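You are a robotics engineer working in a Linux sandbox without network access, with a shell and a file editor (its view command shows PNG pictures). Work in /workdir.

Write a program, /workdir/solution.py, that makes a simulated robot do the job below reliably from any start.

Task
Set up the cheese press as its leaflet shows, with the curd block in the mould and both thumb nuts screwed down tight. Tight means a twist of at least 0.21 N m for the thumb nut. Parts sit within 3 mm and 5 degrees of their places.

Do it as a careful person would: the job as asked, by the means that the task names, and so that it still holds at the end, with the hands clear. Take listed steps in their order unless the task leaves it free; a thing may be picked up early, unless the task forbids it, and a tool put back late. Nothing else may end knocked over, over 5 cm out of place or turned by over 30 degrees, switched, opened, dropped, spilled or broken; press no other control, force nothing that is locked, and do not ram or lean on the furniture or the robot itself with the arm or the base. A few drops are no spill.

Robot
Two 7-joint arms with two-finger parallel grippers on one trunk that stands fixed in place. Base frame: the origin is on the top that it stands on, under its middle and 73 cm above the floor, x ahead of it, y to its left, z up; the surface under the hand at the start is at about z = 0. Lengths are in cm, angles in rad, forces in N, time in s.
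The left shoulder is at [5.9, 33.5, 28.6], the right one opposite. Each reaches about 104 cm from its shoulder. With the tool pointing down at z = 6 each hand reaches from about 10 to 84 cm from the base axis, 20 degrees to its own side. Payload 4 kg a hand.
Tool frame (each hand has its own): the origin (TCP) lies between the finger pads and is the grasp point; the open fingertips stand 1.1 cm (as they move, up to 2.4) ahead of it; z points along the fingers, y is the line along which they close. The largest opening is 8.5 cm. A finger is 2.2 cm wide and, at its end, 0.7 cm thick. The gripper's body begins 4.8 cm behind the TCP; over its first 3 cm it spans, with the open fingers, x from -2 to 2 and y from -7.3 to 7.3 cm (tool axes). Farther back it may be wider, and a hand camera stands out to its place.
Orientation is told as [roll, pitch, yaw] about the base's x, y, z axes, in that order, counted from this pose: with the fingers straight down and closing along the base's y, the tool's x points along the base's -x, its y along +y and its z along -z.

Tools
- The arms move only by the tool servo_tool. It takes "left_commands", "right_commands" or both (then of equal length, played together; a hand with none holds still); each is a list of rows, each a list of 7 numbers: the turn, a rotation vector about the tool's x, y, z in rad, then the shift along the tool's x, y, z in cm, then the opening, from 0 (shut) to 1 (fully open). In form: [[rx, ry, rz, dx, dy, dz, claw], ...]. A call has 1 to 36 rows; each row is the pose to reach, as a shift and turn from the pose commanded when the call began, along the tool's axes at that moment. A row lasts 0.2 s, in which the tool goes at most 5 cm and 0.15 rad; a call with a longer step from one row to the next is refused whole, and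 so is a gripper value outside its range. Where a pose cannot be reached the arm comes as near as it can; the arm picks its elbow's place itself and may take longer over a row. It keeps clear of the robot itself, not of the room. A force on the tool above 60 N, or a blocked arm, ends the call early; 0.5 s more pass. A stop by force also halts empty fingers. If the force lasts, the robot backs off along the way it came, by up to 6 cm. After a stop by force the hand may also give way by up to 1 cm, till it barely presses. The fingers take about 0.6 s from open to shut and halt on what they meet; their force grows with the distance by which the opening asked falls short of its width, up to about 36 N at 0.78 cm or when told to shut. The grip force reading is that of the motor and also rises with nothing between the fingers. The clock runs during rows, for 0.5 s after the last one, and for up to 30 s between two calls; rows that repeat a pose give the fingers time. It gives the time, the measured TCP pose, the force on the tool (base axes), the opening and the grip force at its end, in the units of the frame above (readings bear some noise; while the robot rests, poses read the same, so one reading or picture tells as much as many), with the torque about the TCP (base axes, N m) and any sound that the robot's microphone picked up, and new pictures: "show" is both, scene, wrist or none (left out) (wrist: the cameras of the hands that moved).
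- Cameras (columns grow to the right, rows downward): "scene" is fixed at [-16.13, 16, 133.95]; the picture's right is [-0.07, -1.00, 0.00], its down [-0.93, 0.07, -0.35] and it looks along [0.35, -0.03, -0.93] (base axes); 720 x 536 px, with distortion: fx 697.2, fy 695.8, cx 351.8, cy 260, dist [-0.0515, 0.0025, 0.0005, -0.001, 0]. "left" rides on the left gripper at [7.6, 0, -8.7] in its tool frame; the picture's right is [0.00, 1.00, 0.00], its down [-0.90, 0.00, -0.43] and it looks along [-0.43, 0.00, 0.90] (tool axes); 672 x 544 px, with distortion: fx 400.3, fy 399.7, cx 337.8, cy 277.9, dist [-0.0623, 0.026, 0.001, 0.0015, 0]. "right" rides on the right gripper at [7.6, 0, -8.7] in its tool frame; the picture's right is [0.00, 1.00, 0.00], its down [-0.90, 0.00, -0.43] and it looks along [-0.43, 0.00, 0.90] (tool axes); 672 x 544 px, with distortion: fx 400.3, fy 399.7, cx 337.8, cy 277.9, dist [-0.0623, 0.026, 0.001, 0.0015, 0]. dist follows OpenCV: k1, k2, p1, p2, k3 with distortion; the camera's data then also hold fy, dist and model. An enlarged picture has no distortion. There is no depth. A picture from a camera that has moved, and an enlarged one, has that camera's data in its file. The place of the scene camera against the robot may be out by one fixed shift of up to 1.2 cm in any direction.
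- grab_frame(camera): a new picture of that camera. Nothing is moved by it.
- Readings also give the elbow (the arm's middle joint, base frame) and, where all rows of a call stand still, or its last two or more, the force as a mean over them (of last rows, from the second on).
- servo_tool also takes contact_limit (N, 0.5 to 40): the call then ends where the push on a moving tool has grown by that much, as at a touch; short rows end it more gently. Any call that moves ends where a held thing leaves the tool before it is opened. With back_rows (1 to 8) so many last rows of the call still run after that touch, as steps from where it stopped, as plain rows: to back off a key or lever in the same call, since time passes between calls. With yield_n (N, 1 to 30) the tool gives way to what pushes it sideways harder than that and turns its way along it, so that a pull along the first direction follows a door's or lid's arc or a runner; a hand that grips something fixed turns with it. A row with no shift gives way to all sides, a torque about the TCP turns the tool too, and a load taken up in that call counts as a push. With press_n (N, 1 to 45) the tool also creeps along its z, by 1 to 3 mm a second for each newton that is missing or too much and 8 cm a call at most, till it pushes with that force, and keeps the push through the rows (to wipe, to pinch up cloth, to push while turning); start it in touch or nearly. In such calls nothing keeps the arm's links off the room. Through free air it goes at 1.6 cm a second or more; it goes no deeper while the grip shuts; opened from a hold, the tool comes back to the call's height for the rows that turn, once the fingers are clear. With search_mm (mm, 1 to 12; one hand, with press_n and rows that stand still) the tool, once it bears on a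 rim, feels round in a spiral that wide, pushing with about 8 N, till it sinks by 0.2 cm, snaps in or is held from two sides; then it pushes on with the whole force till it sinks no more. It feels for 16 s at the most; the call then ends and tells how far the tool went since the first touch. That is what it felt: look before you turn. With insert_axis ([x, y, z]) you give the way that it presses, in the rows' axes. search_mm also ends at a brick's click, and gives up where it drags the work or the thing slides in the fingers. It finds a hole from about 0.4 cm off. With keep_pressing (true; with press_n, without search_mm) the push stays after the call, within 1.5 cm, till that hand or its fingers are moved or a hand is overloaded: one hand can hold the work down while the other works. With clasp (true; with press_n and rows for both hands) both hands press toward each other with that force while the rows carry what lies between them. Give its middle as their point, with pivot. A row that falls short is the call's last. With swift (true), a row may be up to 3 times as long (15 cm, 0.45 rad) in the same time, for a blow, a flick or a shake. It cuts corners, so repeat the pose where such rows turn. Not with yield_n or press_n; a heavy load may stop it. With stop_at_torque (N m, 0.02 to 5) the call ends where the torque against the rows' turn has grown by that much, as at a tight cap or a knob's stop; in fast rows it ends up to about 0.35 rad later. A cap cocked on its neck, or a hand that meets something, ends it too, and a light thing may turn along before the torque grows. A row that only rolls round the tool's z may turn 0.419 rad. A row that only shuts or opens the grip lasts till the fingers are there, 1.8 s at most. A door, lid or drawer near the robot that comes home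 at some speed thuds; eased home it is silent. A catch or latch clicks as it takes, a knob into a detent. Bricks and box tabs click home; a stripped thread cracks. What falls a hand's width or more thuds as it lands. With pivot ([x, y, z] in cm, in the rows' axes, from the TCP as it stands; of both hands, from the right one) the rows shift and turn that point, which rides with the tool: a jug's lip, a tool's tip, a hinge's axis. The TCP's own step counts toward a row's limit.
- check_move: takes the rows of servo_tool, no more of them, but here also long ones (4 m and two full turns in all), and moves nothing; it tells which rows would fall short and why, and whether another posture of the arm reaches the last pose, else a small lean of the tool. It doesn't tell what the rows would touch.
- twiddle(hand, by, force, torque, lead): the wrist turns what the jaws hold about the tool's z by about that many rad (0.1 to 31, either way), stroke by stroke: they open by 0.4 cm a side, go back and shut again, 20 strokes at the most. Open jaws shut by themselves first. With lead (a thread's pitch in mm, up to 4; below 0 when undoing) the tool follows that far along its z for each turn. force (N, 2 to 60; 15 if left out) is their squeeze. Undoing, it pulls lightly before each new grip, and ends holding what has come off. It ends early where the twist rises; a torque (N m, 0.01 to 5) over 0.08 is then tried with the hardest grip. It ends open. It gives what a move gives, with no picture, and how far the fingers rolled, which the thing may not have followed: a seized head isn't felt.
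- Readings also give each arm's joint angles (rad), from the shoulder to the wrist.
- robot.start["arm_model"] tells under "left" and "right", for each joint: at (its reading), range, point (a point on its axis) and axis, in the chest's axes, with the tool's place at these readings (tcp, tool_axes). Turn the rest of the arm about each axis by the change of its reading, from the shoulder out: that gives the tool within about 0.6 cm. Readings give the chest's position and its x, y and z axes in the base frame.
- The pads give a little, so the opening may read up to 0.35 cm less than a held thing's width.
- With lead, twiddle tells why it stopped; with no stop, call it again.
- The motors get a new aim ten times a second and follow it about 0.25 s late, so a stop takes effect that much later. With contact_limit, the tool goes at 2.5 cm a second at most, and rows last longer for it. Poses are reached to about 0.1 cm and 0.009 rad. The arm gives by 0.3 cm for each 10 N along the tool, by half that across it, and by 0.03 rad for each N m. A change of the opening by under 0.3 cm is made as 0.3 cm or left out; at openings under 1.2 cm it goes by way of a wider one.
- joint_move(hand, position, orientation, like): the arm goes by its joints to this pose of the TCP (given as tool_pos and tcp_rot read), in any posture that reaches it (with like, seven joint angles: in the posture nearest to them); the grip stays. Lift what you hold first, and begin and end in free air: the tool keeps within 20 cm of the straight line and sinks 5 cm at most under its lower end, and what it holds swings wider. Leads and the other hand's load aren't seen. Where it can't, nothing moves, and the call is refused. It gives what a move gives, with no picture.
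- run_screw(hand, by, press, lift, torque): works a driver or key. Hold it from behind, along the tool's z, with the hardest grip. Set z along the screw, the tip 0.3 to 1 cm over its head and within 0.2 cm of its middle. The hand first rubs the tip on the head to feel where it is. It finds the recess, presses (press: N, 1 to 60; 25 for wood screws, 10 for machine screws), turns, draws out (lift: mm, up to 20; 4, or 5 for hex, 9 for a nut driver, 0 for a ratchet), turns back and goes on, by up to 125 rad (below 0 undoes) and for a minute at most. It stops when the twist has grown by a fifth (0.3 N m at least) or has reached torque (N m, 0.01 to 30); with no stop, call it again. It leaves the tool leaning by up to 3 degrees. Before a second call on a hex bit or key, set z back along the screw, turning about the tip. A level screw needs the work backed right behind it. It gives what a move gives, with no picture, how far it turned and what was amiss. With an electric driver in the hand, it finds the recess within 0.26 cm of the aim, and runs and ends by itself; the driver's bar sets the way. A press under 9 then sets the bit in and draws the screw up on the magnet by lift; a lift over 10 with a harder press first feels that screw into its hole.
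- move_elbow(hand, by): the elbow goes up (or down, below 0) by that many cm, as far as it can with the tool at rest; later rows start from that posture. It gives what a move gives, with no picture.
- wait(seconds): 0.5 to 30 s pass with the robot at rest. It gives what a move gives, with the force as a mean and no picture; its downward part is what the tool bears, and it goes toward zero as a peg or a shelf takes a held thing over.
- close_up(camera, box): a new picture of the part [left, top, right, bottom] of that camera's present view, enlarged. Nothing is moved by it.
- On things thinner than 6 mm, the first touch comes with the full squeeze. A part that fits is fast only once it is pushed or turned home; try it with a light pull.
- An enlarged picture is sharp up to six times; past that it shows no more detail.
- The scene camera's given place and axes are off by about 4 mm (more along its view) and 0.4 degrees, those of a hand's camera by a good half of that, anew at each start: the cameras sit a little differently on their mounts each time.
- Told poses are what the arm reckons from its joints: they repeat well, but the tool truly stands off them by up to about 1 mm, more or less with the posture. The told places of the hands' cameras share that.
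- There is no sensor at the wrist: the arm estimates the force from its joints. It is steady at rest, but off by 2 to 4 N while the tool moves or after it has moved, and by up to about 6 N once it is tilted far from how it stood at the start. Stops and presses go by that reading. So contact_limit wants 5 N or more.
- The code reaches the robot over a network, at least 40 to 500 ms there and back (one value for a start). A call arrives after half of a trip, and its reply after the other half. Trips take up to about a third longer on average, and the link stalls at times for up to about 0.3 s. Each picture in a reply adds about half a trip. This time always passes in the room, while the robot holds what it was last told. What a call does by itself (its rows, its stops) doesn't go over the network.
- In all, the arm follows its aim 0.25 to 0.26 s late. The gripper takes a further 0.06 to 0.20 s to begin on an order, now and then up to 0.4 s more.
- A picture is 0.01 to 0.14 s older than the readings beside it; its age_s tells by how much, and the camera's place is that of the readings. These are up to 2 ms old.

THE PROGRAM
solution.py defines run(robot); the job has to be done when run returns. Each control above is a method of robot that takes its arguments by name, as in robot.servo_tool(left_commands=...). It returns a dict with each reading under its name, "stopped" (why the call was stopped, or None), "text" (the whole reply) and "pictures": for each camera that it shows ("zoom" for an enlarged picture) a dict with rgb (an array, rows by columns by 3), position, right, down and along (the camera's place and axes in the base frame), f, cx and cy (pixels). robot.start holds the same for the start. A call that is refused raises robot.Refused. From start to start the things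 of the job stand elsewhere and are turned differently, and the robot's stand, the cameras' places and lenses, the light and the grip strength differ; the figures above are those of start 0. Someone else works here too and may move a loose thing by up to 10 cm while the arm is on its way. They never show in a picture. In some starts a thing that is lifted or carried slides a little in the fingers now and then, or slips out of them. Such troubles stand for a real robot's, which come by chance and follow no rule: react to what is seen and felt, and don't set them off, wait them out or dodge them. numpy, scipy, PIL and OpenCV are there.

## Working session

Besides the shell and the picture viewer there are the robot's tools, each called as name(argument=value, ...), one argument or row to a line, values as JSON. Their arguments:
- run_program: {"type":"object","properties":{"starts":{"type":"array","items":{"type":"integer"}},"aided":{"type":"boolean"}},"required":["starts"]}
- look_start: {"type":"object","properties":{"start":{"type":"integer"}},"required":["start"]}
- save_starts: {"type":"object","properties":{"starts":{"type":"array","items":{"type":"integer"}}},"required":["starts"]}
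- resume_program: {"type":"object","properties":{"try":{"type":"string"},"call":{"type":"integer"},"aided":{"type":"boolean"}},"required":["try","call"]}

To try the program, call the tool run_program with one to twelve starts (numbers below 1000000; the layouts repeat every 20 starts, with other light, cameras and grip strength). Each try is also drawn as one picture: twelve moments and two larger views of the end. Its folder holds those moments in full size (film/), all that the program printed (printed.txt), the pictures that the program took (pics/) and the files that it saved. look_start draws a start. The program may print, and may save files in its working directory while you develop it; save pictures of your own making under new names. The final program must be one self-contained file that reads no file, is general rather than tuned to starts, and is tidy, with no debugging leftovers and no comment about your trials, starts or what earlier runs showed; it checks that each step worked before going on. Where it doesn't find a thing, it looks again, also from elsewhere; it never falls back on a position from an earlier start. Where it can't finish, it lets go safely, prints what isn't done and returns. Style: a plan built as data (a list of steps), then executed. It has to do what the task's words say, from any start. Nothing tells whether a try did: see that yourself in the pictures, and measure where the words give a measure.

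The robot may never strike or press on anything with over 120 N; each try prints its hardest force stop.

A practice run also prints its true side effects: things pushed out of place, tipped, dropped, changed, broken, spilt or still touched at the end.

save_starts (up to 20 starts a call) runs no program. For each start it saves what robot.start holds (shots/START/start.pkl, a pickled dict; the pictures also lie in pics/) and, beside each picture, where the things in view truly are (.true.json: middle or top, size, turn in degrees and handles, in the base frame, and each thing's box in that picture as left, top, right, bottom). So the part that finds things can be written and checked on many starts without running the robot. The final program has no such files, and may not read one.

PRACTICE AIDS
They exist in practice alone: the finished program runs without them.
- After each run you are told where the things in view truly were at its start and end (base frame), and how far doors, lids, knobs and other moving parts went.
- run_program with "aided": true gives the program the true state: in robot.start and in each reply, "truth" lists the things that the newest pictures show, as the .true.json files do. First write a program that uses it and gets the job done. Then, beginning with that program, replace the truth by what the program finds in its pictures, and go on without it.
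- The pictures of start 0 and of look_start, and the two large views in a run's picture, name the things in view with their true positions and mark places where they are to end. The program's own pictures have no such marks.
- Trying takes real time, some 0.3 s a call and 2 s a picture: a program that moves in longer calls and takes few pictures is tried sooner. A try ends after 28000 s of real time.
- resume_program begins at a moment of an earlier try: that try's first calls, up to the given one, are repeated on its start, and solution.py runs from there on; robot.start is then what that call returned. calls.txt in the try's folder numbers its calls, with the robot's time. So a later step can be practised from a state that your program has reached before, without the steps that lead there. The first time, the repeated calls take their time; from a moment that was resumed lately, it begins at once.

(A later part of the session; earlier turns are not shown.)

```bash
cd /workdir && wc -l src/*.py dev/*.py && cat src/a_head.py src/b_shapes.py src/c_view.py
```

```text
  103 src/a_head.py
  114 src/b_shapes.py
  158 src/c_view.py
   64 src/d_parts.py
  143 src/e_find.py
  157 src/f_arm.py
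  124 src/g_plan.py
   28 dev/colstat.py
   27 dev/common.py
   16 dev/data.py
   25 dev/dims.py
   27 dev/dims2.py
   34 dev/dims3.py
   67 dev/lib0.py
   14 dev/mont.py
    4 dev/show_survey.py
   13 dev/t_find1.py
   35 dev/t_find2.py
   31 dev/t_plan.py
   14 dev/t_show.py
   35 dev/t_survey.py
   18 dev/truth.py
 1251 total
"""Set up the cheese press: stack its parts in the leaflet's order and tighten both thumb nuts.

Lengths are in cm, angles in rad. The parts are found by fitting their shapes to the pictures of
the hand cameras. PLAN, at the end of the file, lists the steps; run() works through it.
"""
import re
from dataclasses import dataclass, field, replace
from functools import lru_cache
from itertools import islice, product

import cv2
import numpy as np
from scipy.spatial.transform import Rotation

UP = np.array([0.0, 0.0, 1.0])
TOOL_DOWN = np.diag([-1.0, 1.0, -1.0])


class Trouble(Exception):
    """A step did not work out."""


# ------------------------------------------------------------------------------------- geometry

def vec(*values):
    return np.array(values, float)


def norm(v):
    return np.linalg.norm(v, axis=-1)


def unit(v):
    return v / np.maximum(norm(v), 1e-9)[..., None]


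def wrap(angle):
    return (angle + np.pi) % (2 * np.pi) - np.pi


def turn(rotvec):
    return Rotation.from_rotvec(rotvec).as_matrix()


def turn_between(a, b):
    """The shortest turn that takes direction a to direction b, as a rotation vector."""
    axis = np.cross(a, b)
    if norm(axis) < 1e-6 and a @ b < 0:
        axis = np.cross(a, vec(0.6, 0.8, 0))
    return unit(axis) * np.arccos(np.clip(a @ b, -1, 1))


@dataclass(frozen=True)
class Pose:
    pos: np.ndarray
    rot: np.ndarray = field(default_factory=lambda: np.eye(3))

    def __matmul__(self, other):
        return Pose(self.out(other.pos), self.rot @ other.rot)

    def inverse(self):
        return Pose(-self.pos @ self.rot, self.rot.T)

    def out(self, points):
        return points @ self.rot.T + self.pos

    def into(self, points):
        return (points - self.pos) @ self.rot

    def shifted(self, by):
        return Pose(self.pos + by, self.rot)

    def at_height(self, z):
        return Pose(vec(*self.pos[:2], z), self.rot)

    def nudged(self, step):
        return Pose(self.pos + step[:3], turn(step[3:]) @ self.rot)

    def backed(self, by):
        return self.shifted(-by * self.axis)

    def angle_to(self, other):
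        return np.arccos(np.clip((np.trace(self.rot.T @ other.rot) - 1) / 2, -1, 1))

    def near(self, other, shift, angle):
        return norm(self.pos - other.pos) < shift and self.angle_to(other) < angle

    @property
    def axis(self):
        return self.rot[:, 2]

    @property
    def tilt(self):
        return np.arccos(np.clip(self.rot[2, 2], -1, 1))

    @property
    def yaw(self):
        return np.arctan2(self.rot[1, 0], self.rot[0, 0])


def level(pos, yaw=0.0):
    return Pose(np.array(pos, float), turn(UP * yaw))


# --------------------------------------------------------------------------------------- shapes

@dataclass(frozen=True)
class Tube:
    """A hollow or full cylinder that stands along z."""
    inner: float
    outer: float
    low: float
    high: float
    x: float = 0.0
    y: float = 0.0

    def distance(self, points):
        radius = np.hypot(points[..., 0] - self.x, points[..., 1] - self.y)
        across = np.maximum(radius - self.outer, self.inner - radius if self.inner else -np.inf)
        along = np.maximum(points[..., 2] - self.high, self.low - points[..., 2])
        return np.hypot(np.maximum(across, 0), np.maximum(along, 0)) + np.minimum(np.maximum(across, along), 0)

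    def hides(self, points, eye, margin):
        ray = eye - points
        rise = np.where(np.abs(ray[:, 2]) < 1e-9, 1e-9, ray[:, 2])
        ends = (vec(self.low - margin, self.high + margin)[:, None] - points[:, 2]) / rise
        first, last = np.maximum(ends.min(0), 0), np.minimum(ends.max(0), 1)
        start, flat = points[:, :2] - (self.x, self.y), ray[:, :2]
        nearest = np.clip(-(start * flat).sum(1) / np.maximum((flat ** 2).sum(1), 1e-9), first, last)
        radii = [norm(start + flat * t[:, None]) for t in (nearest, first, last)]
        return (first < last) & (radii[0] < self.outer + margin) & (np.maximum(*radii[1:]) > self.inner - margin)

    def outline(self, eye, spacing):
        """Points and tangents of the rims, and of the sides as seen from the eye."""
        for radius in filter(None, (self.inner, self.outer)):
            angles = np.linspace(0, 2 * np.pi, max(12, int(2 * np.pi * radius / spacing)), endpoint=False)
            ring = np.c_[np.cos(angles), np.sin(angles), 0 * angles]
            for z in (self.low, self.high):
                yield ring * radius + (self.x, self.y, z), np.cross(UP, ring)
        sight = eye[:2] - (self.x, self.y)
        if norm(sight) > self.outer:
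            heights = np.arange(self.low + spacing, self.high - spacing / 2, spacing)
            for side in (-1, 1):
                angle = np.arctan2(sight[1], sight[0]) + side * np.arccos(self.outer / norm(sight))
                foot = vec(self.x + self.outer * np.cos(angle), self.y + self.outer * np.sin(angle), 0)
                yield foot + heights[:, None] * UP, np.tile(UP, (len(heights), 1))

    def skin(self, spacing):
        """Points all over the surface."""
        spots = [(r, z) for z in (self.low, self.high) for r in spread(self.inner, self.outer, spacing)]
        spots += [(r, z) for r in filter(None, (self.inner, self.outer)) for z in spread(self.low, self.high, spacing)]
        return np.array([(self.x + r * np.cos(a), self.y + r * np.sin(a), z)
                         for r, z in spots for a in spread(0, 2 * np.pi, spacing / r)])


@dataclass(frozen=True)
class Box:
    low: tuple
    high: tuple

    def distance(self, points):
        gap = np.maximum(points - self.high, self.low - points)
        return norm(np.maximum(gap, 0)) + np.minimum(gap.max(-1), 0)

    def hides(self, points, eye, margin):
        ray = np.where(np.abs(eye - points) < 1e-9, 1e-9, eye - points)
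        ends = (np.array([vec(*self.low) - margin, vec(*self.high) + margin])[:, None] - points) / ray
        return np.maximum(ends.min(0).max(1), 0) < np.minimum(ends.max(0).min(1), 1)

    def grid(self, spacing, free):
        ticks = [spread(self.low[k], self.high[k], spacing) if k in free else (self.low[k], self.high[k])
                 for k in range(3)]
        return np.stack(np.meshgrid(*ticks), -1).reshape(-1, 3)

    def outline(self, eye, spacing):
        for k in range(3):
            points = self.grid(spacing, [k])
            yield points, np.tile(np.eye(3)[k], (len(points), 1))

    def skin(self, spacing):
        return np.vstack([self.grid(spacing, free) for free in ((0, 1), (1, 2), (0, 2), (0,), (1,), (2,), ())])


def spread(low, high, spacing):
    """The middles of equal pieces of a stretch, about so far apart."""
    count = max(1, round((high - low) / spacing))
    return low + (np.arange(count) + 0.5) * (high - low) / count


@dataclass(frozen=True)
class Body:
    """Solids at a pose. Marks are further edges that show on the solids, such as holes."""
    solids: tuple
    pose: Pose
    marks: tuple = ()

    def at(self, pose):
        return replace(self, pose=pose)

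    def distance(self, points):
        local = self.pose.into(points)
        return np.min([solid.distance(local) for solid in self.solids], 0)

    def hides(self, points, eye, margin):
        local, eye = self.pose.into(points), self.pose.into(eye)
        return np.any([solid.hides(local, eye, margin) for solid in self.solids], 0)

    def outline(self, eye, spacing):
        pieces = [piece for solid in self.solids + self.marks for piece in solid.outline(self.pose.into(eye), spacing)]
        points, tangents = (np.vstack(part) for part in zip(*pieces))
        points, tangents = self.pose.out(points), tangents @ self.pose.rot.T
        seen = ~self.hides(points, eye, -0.02)
        return points[seen], tangents[seen]

    def skin(self, spacing):
        return self.pose.out(np.vstack([solid.skin(spacing) for solid in self.solids]))


# --------------------------------------------------------------------------------------- vision

HUE_GAIN = 1.5


class View:
    """A picture with its camera, and the bodies that stand in its way."""

    def __init__(self, picture, screens=()):
        self.image = cv2.GaussianBlur(np.asarray(picture["rgb"], np.float32), (0, 0), 0.8)
        axes = np.array([picture[name] for name in ("right", "down", "along")], float).T
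        self.told = self.camera = Pose(vec(*picture["position"]), Rotation.from_matrix(axes).as_matrix())
        self.focal = vec(picture["f"], picture.get("fy", picture["f"]))
        self.middle = vec(picture["cx"], picture["cy"])
        self.lens = vec(*picture.get("dist", (0, 0, 0, 0, 0)))
        self.screens, self.cast = list(screens), np.zeros(3)

    def seat(self, mount):
        self.camera = self.told @ Pose(np.zeros(3)).nudged(mount)

    def project(self, points, camera=None):
        local = (camera or self.camera).into(points)
        x, y = np.clip(local[..., :2] / np.maximum(local[..., 2:], 1e-3), -1.5, 1.5).T
        k1, k2, p1, p2, k3 = self.lens
        r2 = x * x + y * y
        gain = 1 + r2 * (k1 + r2 * (k2 + r2 * k3))
        bent = np.array([x * gain + 2 * p1 * x * y + p2 * (r2 + 2 * x * x),
                         y * gain + 2 * p2 * x * y + p1 * (r2 + 2 * y * y)]).T
        return bent * self.focal + self.middle

    def scale(self, point):
        """Pixels per cm at a point."""
        return self.focal[0] / max(self.camera.into(point)[2], 1.0)

    def sees(self, points, others=()):
        pixels = self.project(points)
        seen = np.all((pixels > 4) & (pixels < vec(*self.image.shape[1::-1]) - 5), -1)
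        for body in [*self.screens, *others]:
            if seen.any():
                seen[seen] = ~body.hides(points[seen], self.camera.pos, 0.08)
        return seen

    def colours(self, pixels):
        if not pixels.size:
            return np.zeros((*pixels.shape[:-1], 3))
        maps = np.asarray(pixels, np.float32).reshape(len(pixels), -1, 2)
        return cv2.remap(self.image, maps, None, cv2.INTER_LINEAR,
                         borderMode=cv2.BORDER_REPLICATE).reshape(*pixels.shape[:-1], 3)

    def tints(self, points):
        """The colour at points, as logarithms of red to green, blue to green and brightness."""
        red, green, blue = np.log((self.colours(self.project(points)) + 8) / 128).T
        return np.array([red - green, blue - green, (red + green + blue) / 3]).T - self.cast


@dataclass
class Edges:
    """Points of a body's outline, and where a view shows an edge near each of them."""
    view: View
    points: np.ndarray
    found: np.ndarray
    normals: np.ndarray
    weights: np.ndarray

    def misfit(self, pose, camera=None):
        """In pixels, with the body at that pose."""
        return ((self.view.project(pose.out(self.points), camera) - self.found) * self.normals).sum(1)


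def find_edges(view, body, reach, others=(), spacing=None):
    """Search across the body's outline for the likeliest edge within reach (pixels)."""
    spacing = spacing or float(np.clip(5 / view.scale(body.pose.pos), 0.1, 0.6))
    points, tangents = body.outline(view.camera.pos, spacing)
    seen = view.sees(points, others)
    points, tangents = points[seen], tangents[seen]
    if not len(points):
        return Edges(view, points, points[:, :2], points[:, :2], points[:, 0])
    pixels = view.project(points)
    along = unit(view.project(points + 0.01 * tangents) - pixels)
    normals = along[:, ::-1] * (1, -1)
    steps = np.arange(-np.ceil(reach) - 2, np.ceil(reach) + 3)
    line = pixels[:, None] + steps[:, None] * normals[:, None]
    profile = np.mean([view.colours(line + k * along[:, None]) for k in (-1.5, 0, 1.5)], 0)
    change = profile[:, 2:] - profile[:, :-2]
    slope = norm(change + HUE_GAIN * (change - change.mean(2, keepdims=True)))
    before, peak, after = slope[:, :-2], slope[:, 1:-1], slope[:, 2:]
    strength = np.tanh(np.maximum(peak - 1.5, 0) / (0.12 * profile.mean((1, 2))[:, None] + 8))
    merit = strength * (peak >= before) * (peak >= after) * np.exp(-0.7 * (steps[2:-2] / reach) ** 2)
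    best = np.arange(len(points)), merit.argmax(1)
    shift = 0.5 * (after - before)[best] / np.maximum((2 * peak - before - after)[best], 1e-6)
    found = pixels + (steps[2:-2][best[1]] + np.clip(shift, -0.5, 0.5))[:, None] * normals
    return Edges(view, body.pose.into(points), found, normals, strength[best] * (merit[best] > 0))


def robust_step(misfit, weights, width, prior, pull):
    """The change of the unknowns that best removes misfit(change), outliers aside.

    prior is the leeway of each unknown, and pull the change that the prior asks for.
    """
    now = misfit(0 * prior)
    slopes = np.array([(misfit(1e-4 * row) - now) / 1e-4 for row in np.eye(len(prior))]).T
    step = 0 * prior
    for _ in range(5):
        trust = 0.25 * weights / (1 + ((now + slopes @ step) / width) ** 2) ** 2
        step = np.linalg.solve(slopes.T @ (slopes * trust[:, None]) + np.diag(prior ** -2.0),
                               pull / prior ** 2 - slopes.T @ (trust * now))
    return step


def fit(body, views, leeway, reach=0.5, others=(), axes=np.eye(3)):
    """Move the body until its outline lies on the edges in the views.

    leeway tells how far it may shift and turn along the axes, reach how far off it may be at first.
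    Gives the moved body and, for each visible point of its outline, how well the pictures bear it out.
    """
    moved, leeway, spanned = np.zeros(6), vec(*leeway), np.kron(np.eye(2), axes)
    for share in (1, 0.7, 0.45, 0.3, 0.2, 0.1, 0.1):
        reaches = [max(2.0, share * reach * view.scale(body.pose.pos)) for view in views]
        edges = [find_edges(view, body, px, others) for view, px in zip(views, reaches)]
        weights = np.concatenate([e.weights for e in edges])
        if len(weights) < 12:
            return body, np.zeros(1)
        widths = np.concatenate([np.full(len(e.weights), 0.6 * px) for e, px in zip(edges, reaches)])

        def misfit(change):
            pose = body.pose.nudged(spanned @ change)
            return np.concatenate([e.misfit(pose) for e in edges])

        step = robust_step(misfit, weights, widths, leeway, -moved)
        moved, body = moved + step, body.at(body.pose.nudged(spanned @ step))
    near = np.concatenate([np.abs(e.misfit(body.pose)) < max(1.0, 0.04 * e.view.scale(body.pose.pos)) for e in edges])
    return body, near * np.minimum(2 * weights, 1)


def calibrate(body, views, mount):
    """Find both a level body and the camera's true seat from several views of one hand camera.

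    mount is the seat against the told one, as a shift and turn in the camera's axes.
    """
    leeway, moved = vec(2, 2, 0.1, 1e-4, 1e-4, 0.2, 0.25, 0.25, 0.25, 0.005, 0.005, 0.005), np.r_[np.zeros(6), mount]
    for reach in (0.8, 0.6, 0.4, 0.3, 0.2, 0.1, 0.08, 0.08):
        for view in views:
            view.seat(moved[6:])
        reaches = [max(2.0, reach * view.scale(body.pose.pos)) for view in views]
        edges = [find_edges(view, body, px) for view, px in zip(views, reaches)]

        def misfit(change):
            seat = Pose(np.zeros(3)).nudged(moved[6:] + change[6:])
            return np.concatenate([e.misfit(body.pose.nudged(change[:6]), e.view.told @ seat) for e in edges])

        widths = np.concatenate([np.full(len(e.weights), 0.6 * px) for e, px in zip(edges, reaches)])
        step = robust_step(misfit, 0.3 * np.concatenate([e.weights for e in edges]), widths, leeway, -moved)
        moved, body = moved + step, body.at(body.pose.nudged(step[:6]))
    for view in views:
        view.seat(moved[6:])
    return body, moved[6:]
```

```bash
cd /workdir && cat src/d_parts.py src/e_find.py
```

```text
# ------------------------------------------------------------------------------ the press's parts

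@dataclass(frozen=True)
class Kind:
    """A sort of thing. Its origin is the middle of its underside."""
    name: str
    solids: tuple
    tint: tuple
    tint_range: tuple
    marks: tuple = ()
    reversible: bool = False
    rolls: bool = False

    def at(self, pose):
        return Body(self.solids, pose, self.marks)

    @property
    def round(self):
        return isinstance(self.solids[0], Tube)

    @property
    def hull(self):
        if not self.round:
            return self.solids[0]
        return Tube(0, max(solid.outer for solid in self.solids), 0, max(solid.high for solid in self.solids))

    @property
    def height(self):
        return self.hull.high if self.round else self.hull.high[2]

    @property
    def radius(self):
        return self.hull.outer if self.round else np.hypot(*self.hull.high[:2])

    def middle(self, pose):
        return pose.out(UP * self.height / 2)

    def likeness(self, view, points):
        return np.exp(-0.5 * (((view.tints(points) - self.tint) / self.tint_range) ** 2).sum(-1))


ROD_OFFSET, ROD_TOP, SLAB_TOP, BOARD_TOP, PITCH = 7.2, 18.6, 3.0, 1.0, 0.125
RODS = (-ROD_OFFSET, ROD_OFFSET)

BOARD = Kind("work board", (Box((-16.3, -33, 0), (16.3, 33, BOARD_TOP)),), (-0.26, 0.26, 0), (0.12, 0.12, 0.5))
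BASE = Kind("base", (Box((-6.19, -9.2, 0.45), (6.19, 9.2, 2.94)),
                     *(Tube(0, 0.26, SLAB_TOP, 3.78, x, y) for x in (-3.84, 3.84) for y in (-3.84, 3.84)),
                     *(Tube(0, 0.4, 3.4, ROD_TOP - 0.14, 0, y) for y in RODS),
                     *(Tube(0, 0.27, ROD_TOP - 0.14, ROD_TOP, 0, y) for y in RODS)), (0, 0, 0.3), (0.06, 0.06, 0.4))
DISH = Kind("whey dish", (Tube(4.7, 5.0, 0.4, 1.79), Tube(0, 5.0, 0, 0.4)), (-0.01, 0.02, 0.15), (0.06, 0.07, 0.5))
STAND = Kind("draining stand", (Tube(3.25, 3.65, 0.48, 2.39), Tube(0, 4.55, 0, 0.48)),
             (-0.42, -0.25, -0.25), (0.14, 0.1, 0.45))
MOULD = Kind("mould", (Tube(2.77, 3.1, 0, 5.58),), (-0.02, 0.02, 0.2), (0.06, 0.07, 0.55), reversible=True, rolls=True)
CURD = Kind("curd block", (Tube(0, 2.6, 0.29, 3.72), Tube(0, 2.31, 0, 4.0)), (0.035, -0.21, 0.35), (0.04, 0.07, 0.4),
            reversible=True, rolls=True)
LID = Kind("lid", (Tube(0, 1.0, 0.65, 2.6), Tube(0, 2.7, 0, 0.65), Tube(0, 0.83, 2.6, 2.78)),
           (0.26, -0.88, 0), (0.09, 0.3, 0.45))
BLOCK = Kind("pressing block", (Tube(0, 1.9, 1.2, 3.83), Tube(1.15, 1.9, 0, 1.2), Tube(0, 1.74, 3.83, 4.0)),
             (0.22, -0.32, 0.05), (0.055, 0.085, 0.4), rolls=True)
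BAR = Kind("cross bar", (Box((-1.59, -9.19, 0), (1.59, 9.19, 1.59)),), (0.21, -0.12, -0.3), (0.07, 0.07, 0.3),
           marks=tuple(Tube(0, 0.51, 1.0, 1.62, 0, y) for y in RODS), reversible=True)
COLLAR = Kind("collar", (Tube(0.48, 1.2, 0, 1.18),), (-0.03, 0.04, -0.65), (0.08, 0.09, 0.35), reversible=True, rolls=True)
NUT = Kind("thumb nut", (Tube(0.48, 1.59, 0.5, 1.49), Tube(0.48, 0.8, 0, 0.5)), (0.2, -0.85, -0.1), (0.12, 0.3, 0.6), rolls=True)

# -------------------------------------------------------------------------------- finding things

FLAT = (2, 2, 0.01, 1e-3, 1e-3, 0.3)
FREE = (2, 2, 1, 0.4, 0.4, 0.4)
WORKSPACE = ((3, -60), (72, 85))
CONVINCING = 0.36


@dataclass
class Sighting:
    """A fitted body, the share of its outline that was borne out, and the size of that outline."""
    body: Body = None
    score: float = 0.0
    extent: int = 0

    @property
    def evidence(self):
        return (self.score - 0.25) * self.extent


def compass(count):
    return [vec(np.cos(angle), np.sin(angle), 0) for angle in np.arange(count) * 2 * np.pi / count]


def likely_spots(kind, views, others, region, floor):
    """Places (and turns) where the kind's colour fills its footprint but not what lies round it, best first."""
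    cell = float(np.clip(kind.radius / 8, 0.25, 0.8))
    ticks = [np.arange(low, high, cell) for low, high in zip(*region)]
    ground = np.stack(np.meshgrid(*ticks, [0.0], indexing="ij"), -1)[:, :, 0]
    ground[..., 2] = floor(ground)
    rise = kind.height * (0.7 if kind.round else 1)
    grid, coarse = ground + UP * rise, ground[1::3, 1::3] + UP * rise
    alike, weight = np.zeros((2, *grid.shape[:2]))
    for view in views:
        rays = unit(view.camera.pos - coarse)
        behind = coarse - rays * (rise - 0.3) / rays[..., 2:]
        seen = view.sees(behind.reshape(-1, 3), others).reshape(coarse.shape[:2])
        trust = cv2.resize(seen * rays[..., 2] ** 4, grid.shape[1::-1])
        alike, weight = alike + trust * kind.likeness(view, grid), weight + trust
    steps = np.arange(-round(kind.radius / cell) - 6, round(kind.radius / cell) + 7) * cell
    around = np.stack(np.meshgrid(steps, steps, [kind.height / 2], indexing="ij"), -1)[:, :, 0]
    yaws = [0.0] if kind.round else np.radians(np.arange(-90, 90, 5))

    def share(mask):
        kernel = mask / mask.sum()
        return cv2.filter2D(alike, -1, kernel) / (cv2.filter2D(weight, -1, kernel) + 0.15)

    shapes = [kind.at(level((0, 0, 0), yaw)) for yaw in yaws]
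    gaps = [kind.hull.distance(shape.pose.into(around)) for shape in shapes]
    merits = np.array([share(shape.hides((around - UP * kind.height).reshape(-1, 3), 1e4 * UP, 0.1).reshape(gap.shape))
                       - share((gap > cell) & (gap < 5 * cell)) for shape, gap in zip(shapes, gaps)])
    merit = merits.max(0)
    for other in others:
        merit[other.distance(grid) < 0.6 * kind.radius * kind.round] = 0
    while merit.max() > 0.05:
        best = np.unravel_index(merit.argmax(), merit.shape)
        yield level(grid[best], yaws[merits[:, best[0], best[1]].argmax()])
        merit[norm(grid - grid[best]) < kind.radius + 0.5] = 0


def colour_match(kind, body, views, others):
    """How well the body's upper side has the kind's colour, from 0 to 1."""
    points = body.skin(float(np.clip(kind.radius / 5, 0.25, 3)))
    points = points[body.distance(points + 0.05 * UP) > 0.025]
    shown = [(view, points[view.sees(points, others) & ~body.hides(points, view.camera.pos, -0.02)]) for view in views]
    likeness = [kind.likeness(view, seen) for view, seen in shown if len(seen)]
    return float(np.concatenate(likeness).mean()) if likeness else 0.0


def sight(kind, pose, views, others, leeway=FLAT, reach=0.7, axes=np.eye(3)):
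    """Fit a thing from a first guess, and rate the result by its edges and its colour."""
    body, support = fit(kind.at(pose), views, leeway, reach, others, axes)
    return Sighting(body, support.mean() * min(1.0, 2.5 * colour_match(kind, body, views, others)), len(support))


def best_views(views, point, others, count=4):
    """The views that show a point best."""
    ring = point + np.array(compass(6))
    merits = [view.sees(ring, others).mean() * view.scale(point) * unit(view.camera.pos - point)[2] for view in views]
    return [views[k] for k in np.argsort(merits)[::-1][:count] if merits[k] > 0]


ROBOT_FEET = Body((Tube(0, 5.4, 0, 5), Box((-11, -2.6, 5), (7.6, 2.6, 12.5)), Tube(0, 2.5, 12, 70),
                   *(Tube(0, 5.2, 0, 34, 5.9, y) for y in (-33, 33))), level((0, 0, 0)))
TABLE = Body((Box((-100, -200, -50), (200, 200, 0)),), level((0, 0, 0)))
EASEL = (Box((0, -22, 0), (20, 22, 30)),)
CLUTTER = (Box((-11, -60, 0), (14, -35.5, 7)), Box((-11, 35.5, 0), (12, 62, 4)), Box((24.5, -65, 0), (40, -37, 18)),
           Box((24.5, 37, 0), (40, 65, 18)), Box((37, -100, 0), (60, 100, 100)))
REST_HEIGHT = 1.2
BAR_RESTS = tuple(Box((-2.7, y - 0.55, -REST_HEIGHT), (2.7, y + 0.55, 0)) for y in (-5.4, 5.4))


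class Bench:
    """The work board, with room left round it for the leaflet behind it and the clutter beyond its ends."""

    def __init__(self, board):
        self.board = board
        self.easel = Body(EASEL, board.pose @ Pose(vec(17.7, 0, 0), turn(vec(0, 0.42, 0))))
        self.clutter = Body(CLUTTER, board.pose)
        self.screens = [self.easel, ROBOT_FEET]

    def inset(self, points):
        """How far inside the board's edge points lie, as seen from above."""
        return np.min(BOARD.hull.high[:2] - np.abs(self.board.pose.into(points)[..., :2]), -1)

    def floor(self, points):
        return BOARD_TOP * (self.inset(points) > 0)

    def resting(self, kind, spot, axis):
        """The pose of a thing that rests at a spot with its axis that way."""
        rot = turn(turn_between(UP, axis)) @ spot.rot
        pose = Pose(spot.pos - rot[:, 2] * kind.height / 2, rot)
        skin = kind.at(pose).skin(0.3)
        return pose.shifted(UP * (self.floor(skin) - skin[:, 2]).max())

    def identify(self, kind, spot, views, others):
        """The attitude in which a thing at a spot best explains the views."""
        views = best_views(views, spot.pos, others)
        if not views:
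            return Sighting()
        on_edge = abs(self.inset(spot.pos)) < kind.radius + 0.5
        heights = (0, BOARD_TOP, BOARD_TOP + REST_HEIGHT) if kind is BAR else (0, BOARD_TOP) if on_edge else [self.floor(spot.pos)]
        best = max((sight(kind, spot.at_height(z), views, others, reach=reach) for z in heights for reach in (0.5, 1.1)),
                   key=lambda sighting: sighting.evidence)
        axes = []
        if on_edge or best.score < 0.4:
            axes += [unit(UP + 0.5 * way) for way in compass(4)]
        if kind.rolls:
            axes += [-UP] * (not kind.reversible) + compass(12) * bool(best.score < 0.55)
        needed = best.evidence + 0.07 * best.extent
        for axis in axes:
            tipped = sight(kind, self.resting(kind, spot, axis), views, others, FREE if axis[2] > 0 else FLAT, 0.9)
            skin = tipped.body.skin(0.3)
            if tipped.evidence > needed and abs((skin[:, 2] - self.floor(skin)).min()) < 0.6:
                best, needed = tipped, tipped.evidence
        return best

    def search(self, kind, views, others, region=WORKSPACE):
        """The most convincing sighting of a kind of thing, apart from the known bodies."""
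        spots = islice(likely_spots(kind, views, others, region, self.floor), 4)
        sightings = [self.identify(kind, spot, views, others) for spot in spots]
        return max((s for s in sightings if s.score > CONVINCING), key=lambda s: s.evidence, default=None)
```

```bash
cd /workdir && cat src/f_arm.py src/g_plan.py
```

```text
# ----------------------------------------------------------------------------------------- arms

MAX_OPENING = 8.5


def fingertip(opening):
    """How far the fingertips stand ahead of the TCP."""
    return np.sqrt(5.715 ** 2 - (opening / 2 - 0.49) ** 2) - 3.25


def finger_solids(opening):
    half, tip = opening / 2, fingertip(opening)
    links = ((1.12, half, half + 0.8, tip - 1.2, tip), (1.12, half, half + 1.4, tip - 3.9, tip - 1.2),
             (1.5, half, half + 2.2, tip - 4.6, tip - 3.7), (2.0, half - 1.2, 4.9 + 0.57 * half, tip - 6.4, tip - 4.4),
             (2.0, 0, 6.3 + 0.24 * half, -9.5, tip - 6.2))
    return tuple(Box((-x, min(side * near, side * far), low), (x, max(side * near, side * far), high))
                 for x, near, far, low, high in links for side in (-1, 1))


WRIST = (Box((-3.0, -3.8, -9.0), (3.0, 3.8, -6.2)), Tube(0, 4.3, -15.0, -8.5), Tube(0, 4.8, -36.0, -15.0),
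         Box((3.5, -1.6, -12.5), (10.3, 1.6, -7.9)), Box((-6.2, -2.0, -14.5), (-3.5, 2.0, -8.5)),
         Box((3.5, -4.7, -18.5), (7.6, 4.7, -14.5)))


def tool_rotation(yaw, swing=(0, 0, 0)):
    return turn(vec(*swing)) @ turn(UP * yaw) @ TOOL_DOWN


def split_rotation(rot):
    """A tool's rotation as its yaw and its swing away from straight down."""
    swing = turn_between(-UP, rot[:, 2])
    return Pose(np.zeros(3), turn(-swing) @ rot @ TOOL_DOWN).yaw, swing


class Link:
    """Calls the robot and keeps its newest readings."""

    def __init__(self, robot):
        self.robot, self.readings = robot, robot.start

    def call(self, control, **arguments):
        try:
            reply = getattr(self.robot, control)(**arguments)
        except self.robot.Refused as refusal:
            raise Trouble(f"{control} was refused: {refusal}") from refusal
        if "left_tool_pos" in reply:
            self.readings = reply
        return reply


class Arm:
    UPPER, FORE, HAND = 42.1, 31.4, 30.95

    def __init__(self, link, side):
        self.link, self.side = link, side
        start = link.robot.start
        model = start["arm_model"][side]
        self.shoulder = vec(*model["point"][0][:2], model["point"][1][2]) + start["chest position"]
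        self.handed = -np.sign(model["axis"][0][2])
        self.opening = min(self.read("grip_width"), MAX_OPENING)
        self.mount, self.cast = np.zeros(6), np.zeros(3)

    def read(self, name):
        return self.link.readings[f"{self.side}_{name}"]

    @property
    def pose(self):
        return Pose(vec(*self.read("tool_pos")), Rotation.from_euler("xyz", self.read("tcp_rot")).as_matrix() @ TOOL_DOWN)

    def bearing(self, pose):
        reach = pose.pos - self.HAND * pose.axis - self.shoulder
        return np.arctan2(reach[1], reach[0])

    def posture(self, pose):
        """Joint angles, with the elbow up, for a pose; and the distance from shoulder to wrist."""
        reach = pose.pos - self.HAND * pose.axis - self.shoulder
        span, bearing = norm(reach), self.bearing(pose)
        bend = np.arccos(np.clip((span ** 2 - self.UPPER ** 2 - self.FORE ** 2) / (2 * self.UPPER * self.FORE), -1, 1))
        lean = np.arccos(reach[2] / span) - np.arctan2(self.FORE * np.sin(bend), self.UPPER + self.FORE * np.cos(bend))
        across = vec(-np.sin(bearing), np.cos(bearing), 0)
        forearm = turn(across * (lean + bend)) @ UP
        hinge = unit(np.cross(forearm, pose.axis))
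        twist = np.arctan2(np.cross(across, hinge) @ forearm, across @ hinge)
        roll = np.arctan2(np.cross(hinge, pose.rot[:, 1]) @ pose.axis, hinge @ pose.rot[:, 1])
        return vec(-self.handed * bearing, lean, 0, bend, self.handed * twist, np.arccos(forearm @ pose.axis),
                   wrap(self.handed * roll + np.pi)), span

    def strain(self, pose):
        """0 for an easy pose, 1 or more for one at the arm's limits."""
        joints, span = self.posture(pose)
        return max(0, (26.5 - span) / 2.2, (span - 65) / 7, (abs(joints[6]) - 2.3) / 0.45, (joints[5] - 1.8) / 0.17,
                   (0.6 - joints[5]) / 0.3, (abs(joints[4]) - 1.3) / 0.7, (abs(joints[0]) - 1.5) / 0.5)

    def route(self, goals, step):
        """Poses a row apart, through the goals. The wrist turns the way that its stops allow."""
        poses, here, roll = [], self.pose, self.read("joint angles")[6]
        for goal in goals:
            (yaw, swing), (goal_yaw, goal_swing) = split_rotation(here.rot), split_rotation(goal.rot)
            spin, swept = wrap(goal_yaw - yaw), wrap(self.bearing(goal) - self.bearing(here))
            if abs(spin) > 0.1 or abs(swept) > 0.1:
                wanted = self.posture(goal)[0][6]
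                spin = min(spin + 2 * np.pi * vec(-1, 0, 1), key=lambda s: abs(roll - self.handed * (s - swept) - wanted))
            roll -= self.handed * (spin - swept)
            count = int(max(norm(goal.pos - here.pos) / step, (abs(spin) + norm(goal_swing - swing)) / 0.14)) + 1
            poses += [Pose(here.pos + (goal.pos - here.pos) * u, tool_rotation(yaw + spin * u, swing + (goal_swing - swing) * u))
                      for u in [*np.arange(1, count + 1) / count, 1]]
            here = goal
        return poses

    def rows(self, start, poses):
        return [[*map(float, Rotation.from_matrix(start.rot.T @ pose.rot).as_rotvec()), *map(float, start.into(pose.pos)),
                 float(self.opening / MAX_OPENING)] for pose in poses]

    def play(self, poses, **options):
        """Run through the poses; gives the reason if the robot stopped on the way."""
        start = self.pose
        for first in range(0, len(poses), 36):
            piece = poses[first:first + 36]
            reply = self.link.call("servo_tool", **{f"{self.side}_commands": self.rows(start, piece)}, **options)
            if reply["stopped"]:
                return reply["stopped"]
            start = piece[-1]
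        return None

    def move(self, *goals, step=3.5, **options):
        return self.play(self.route(goals, step), **options)

    def go(self, *goals, step=3.5):
        stopped = self.move(*goals, step=step)
        if stopped:
            raise Trouble(f"the {self.side} hand was stopped: {stopped}")

    def set_opening(self, opening):
        self.opening = float(np.clip(opening, 0, MAX_OPENING))
        self.play([self.pose] * 3)
        return self.read("grip_width")

    def unfold(self, goal):
        """Go by the joints to a pose in free air, into the posture with the elbow up."""
        self.link.call("joint_move", hand=self.side, position=[*map(float, goal.pos)],
                       orientation=[*map(float, Rotation.from_matrix(goal.rot @ TOOL_DOWN).as_euler("xyz"))],
                       like=[*map(float, self.posture(goal)[0])])

    def settle(self, goal):
        """Take out what is left of the way to a goal."""
        if not self.pose.near(goal, 0.04, 0.004):
            self.go(goal)
        if not self.pose.near(goal, 0.4, 0.04):
            raise Trouble(f"the {self.side} hand fell short by {norm(self.pose.pos - goal.pos):.1f} cm")

    def look(self):
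        picture = self.link.call("grab_frame", camera=self.side)["pictures"][self.side]
        view = View(picture, [Body(finger_solids(self.read("grip_width")), self.pose)])
        view.seat(self.mount)
        view.cast = self.cast
        return view

# ------------------------------------------------------------------------------- choosing grasps

@dataclass(frozen=True)
class Grip:
    """How a kind of part is held."""
    width: float
    tip_height: float
    room: float = 1.7
    release: float = 1.0
    offset: float = 0.0
    squeeze: float = 0.0


GRIPS = {
    DISH: Grip(0.3, 0.7, room=2.0, offset=4.85),
    STAND: Grip(7.3, 1.2, room=1.2, release=0.7),
    MOULD: Grip(6.2, 3.6),
    CURD: Grip(5.2, 2.9, squeeze=4.93),
    LID: Grip(2.0, 1.5),
    BLOCK: Grip(3.8, 2.0),
    BAR: Grip(3.2, 0.25),
    COLLAR: Grip(2.4, 0.2),
    NUT: Grip(3.2, 0.4),
}
LEANS = (0, 0.25, -0.25, 0.45, -0.45, 0.62, -0.62, 0.95, -0.95, np.pi / 2, -np.pi / 2, 2.19, -2.19, 2.52, -2.52)
HOVER = 9.0


def grasp_pose(kind, lean, side=1):
    """The tool's pose in a part's frame, leaning about the line along which the fingers close."""
    grip, slant = GRIPS[kind], abs(np.sin(lean))
    rot = turn(UP * (0 if kind.round else np.pi / 2)) @ TOOL_DOWN @ turn(vec(0, lean, 0))
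    height = max(grip.tip_height, 0.2 + slant * (1.1 + 0.6 * abs(np.cos(lean))))
    if abs(lean) > 1.5:
        height = min(kind.height / 2, kind.height - height) if kind is not NUT else 0.7
    return Pose(vec(0, side * grip.offset, height), rot).backed(fingertip(grip.width) - 0.6 * slant)


def same_poses(kind, pose):
    """The poses in which a part looks the same."""
    if kind.round:
        heading = np.arctan2(pose.axis[1], pose.axis[0]) if pose.tilt > 0.05 else 0.0
        pose = Pose(pose.pos, turn(turn_between(UP, pose.axis)) @ turn(UP * heading))
    poses = [pose @ level((0, 0, 0), spin) for spin in np.arange(0, 6.2, np.pi / 12 if kind.round else np.pi)]
    return poses + [spun @ Pose(UP * kind.height, turn(vec(0, np.pi, 0))) for spun in poses if kind.reversible]


@lru_cache(maxsize=None)
def hand_shape(opening):
    fingers = finger_solids(opening)
    skins = [solid.skin(0.8 if solid in fingers[:4] else 2.0) for solid in fingers + WRIST]
    return fingers + WRIST, np.vstack(skins)


class Room:
    """The things that a hand has to keep clear of. The soft ones may be brushed if need be."""

    def __init__(self, hard, soft, rods):
        self.hard, self.soft, self.rods = hard, soft, rods

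    def gaps(self, tool, opening, load=None):
        """The distance from the hand, with the points of its load, to each hard thing and to the soft ones."""
        solids, skin = hand_shape(round(opening, 1))
        points = tool.out(skin if load is None else np.vstack([skin, load]))
        near = [body for body in self.hard if body.distance(tool.pos - np.outer((0, 12, 24), tool.axis)).min() < 16]
        hard = [body.distance(points).min() for body in near] + [Body(solids, tool).distance(self.rods).min()]
        return vec(*hard), self.soft.distance(points).min()

    def crowding(self, tool, opening):
        hard, soft = self.gaps(tool, opening)
        if hard.min() < 0.03:
            return np.inf
        return (np.maximum(1.3 - hard, 0) ** 2).sum() + 0.4 * max(1.5 - soft, 0)


@dataclass
class Transfer:
    """An arm, its grasp of a part, and the part's poses before and after."""
    cost: float
    arm: Arm = None
    grasp: Pose = None
    start: Pose = None
    target: Pose = None


def easiest(arm, grasp, poses, openings, room, shunned=(), rise=HOVER):
    """Of a part's poses, the one that an arm reaches most easily with a grasp, and its cost."""
    options = []
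    for pose in poses:
        tool = pose @ grasp
        if tool.axis[2] < -0.5:
            ways = [tool, tool.backed(HOVER), tool.shifted(UP * rise)]
            strain = max(arm.strain(way) for way in ways)
            if strain < 1:
                cost = 1.5 * strain ** 2 + 0.4 * (np.pi - tool.tilt) + 0.15 * abs(arm.posture(tool)[0][6]) / np.pi
                cost += 0.004 * norm(tool.pos - arm.pose.pos) + 0.03 * tool.angle_to(arm.pose)
                cost += sum(side == arm.side and tool.near(failed, 3, 0.3) for side, failed in shunned)
                options.append((cost, pose, ways))
    best = np.inf, None
    for cost, pose, ways in sorted(options, key=lambda option: option[0]):
        if cost < best[0]:
            cost += max(room.crowding(ways[0], opening) for opening in openings)
        if cost < best[0]:
            cost += 0.3 * max(room.crowding(way, max(openings)) for way in [*ways[1:], ways[0].shifted(UP * rise / 2)])
        best = min(best, (cost, pose), key=lambda option: option[0])
    return best


def plan_transfer(arms, kind, pose, targets, room, shunned):
    """The easiest way to take a part from its pose to one of the targets."""
    grip, best = GRIPS[kind], Transfer(np.inf)
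    starts, ends = same_poses(kind, pose), [end for target in targets for end in same_poses(kind, target)]
    for lean, arm, side in product(LEANS, arms, (1, -1) if grip.offset else (1,)):
        grasp, cost = grasp_pose(kind, lean, side), 0.8 * abs(np.sin(lean))
        if cost < best.cost:
            effort, start = easiest(arm, grasp, starts, (grip.width, grip.width + grip.room), room, shunned)
            cost += effort
        if cost < best.cost:
            effort, target = easiest(arm, grasp, ends, (grip.width, grip.width + grip.release), room, shunned, rise=14)
            cost += effort
        if cost < best.cost:
            best = Transfer(cost, arm, grasp, start, target)
    return best
```

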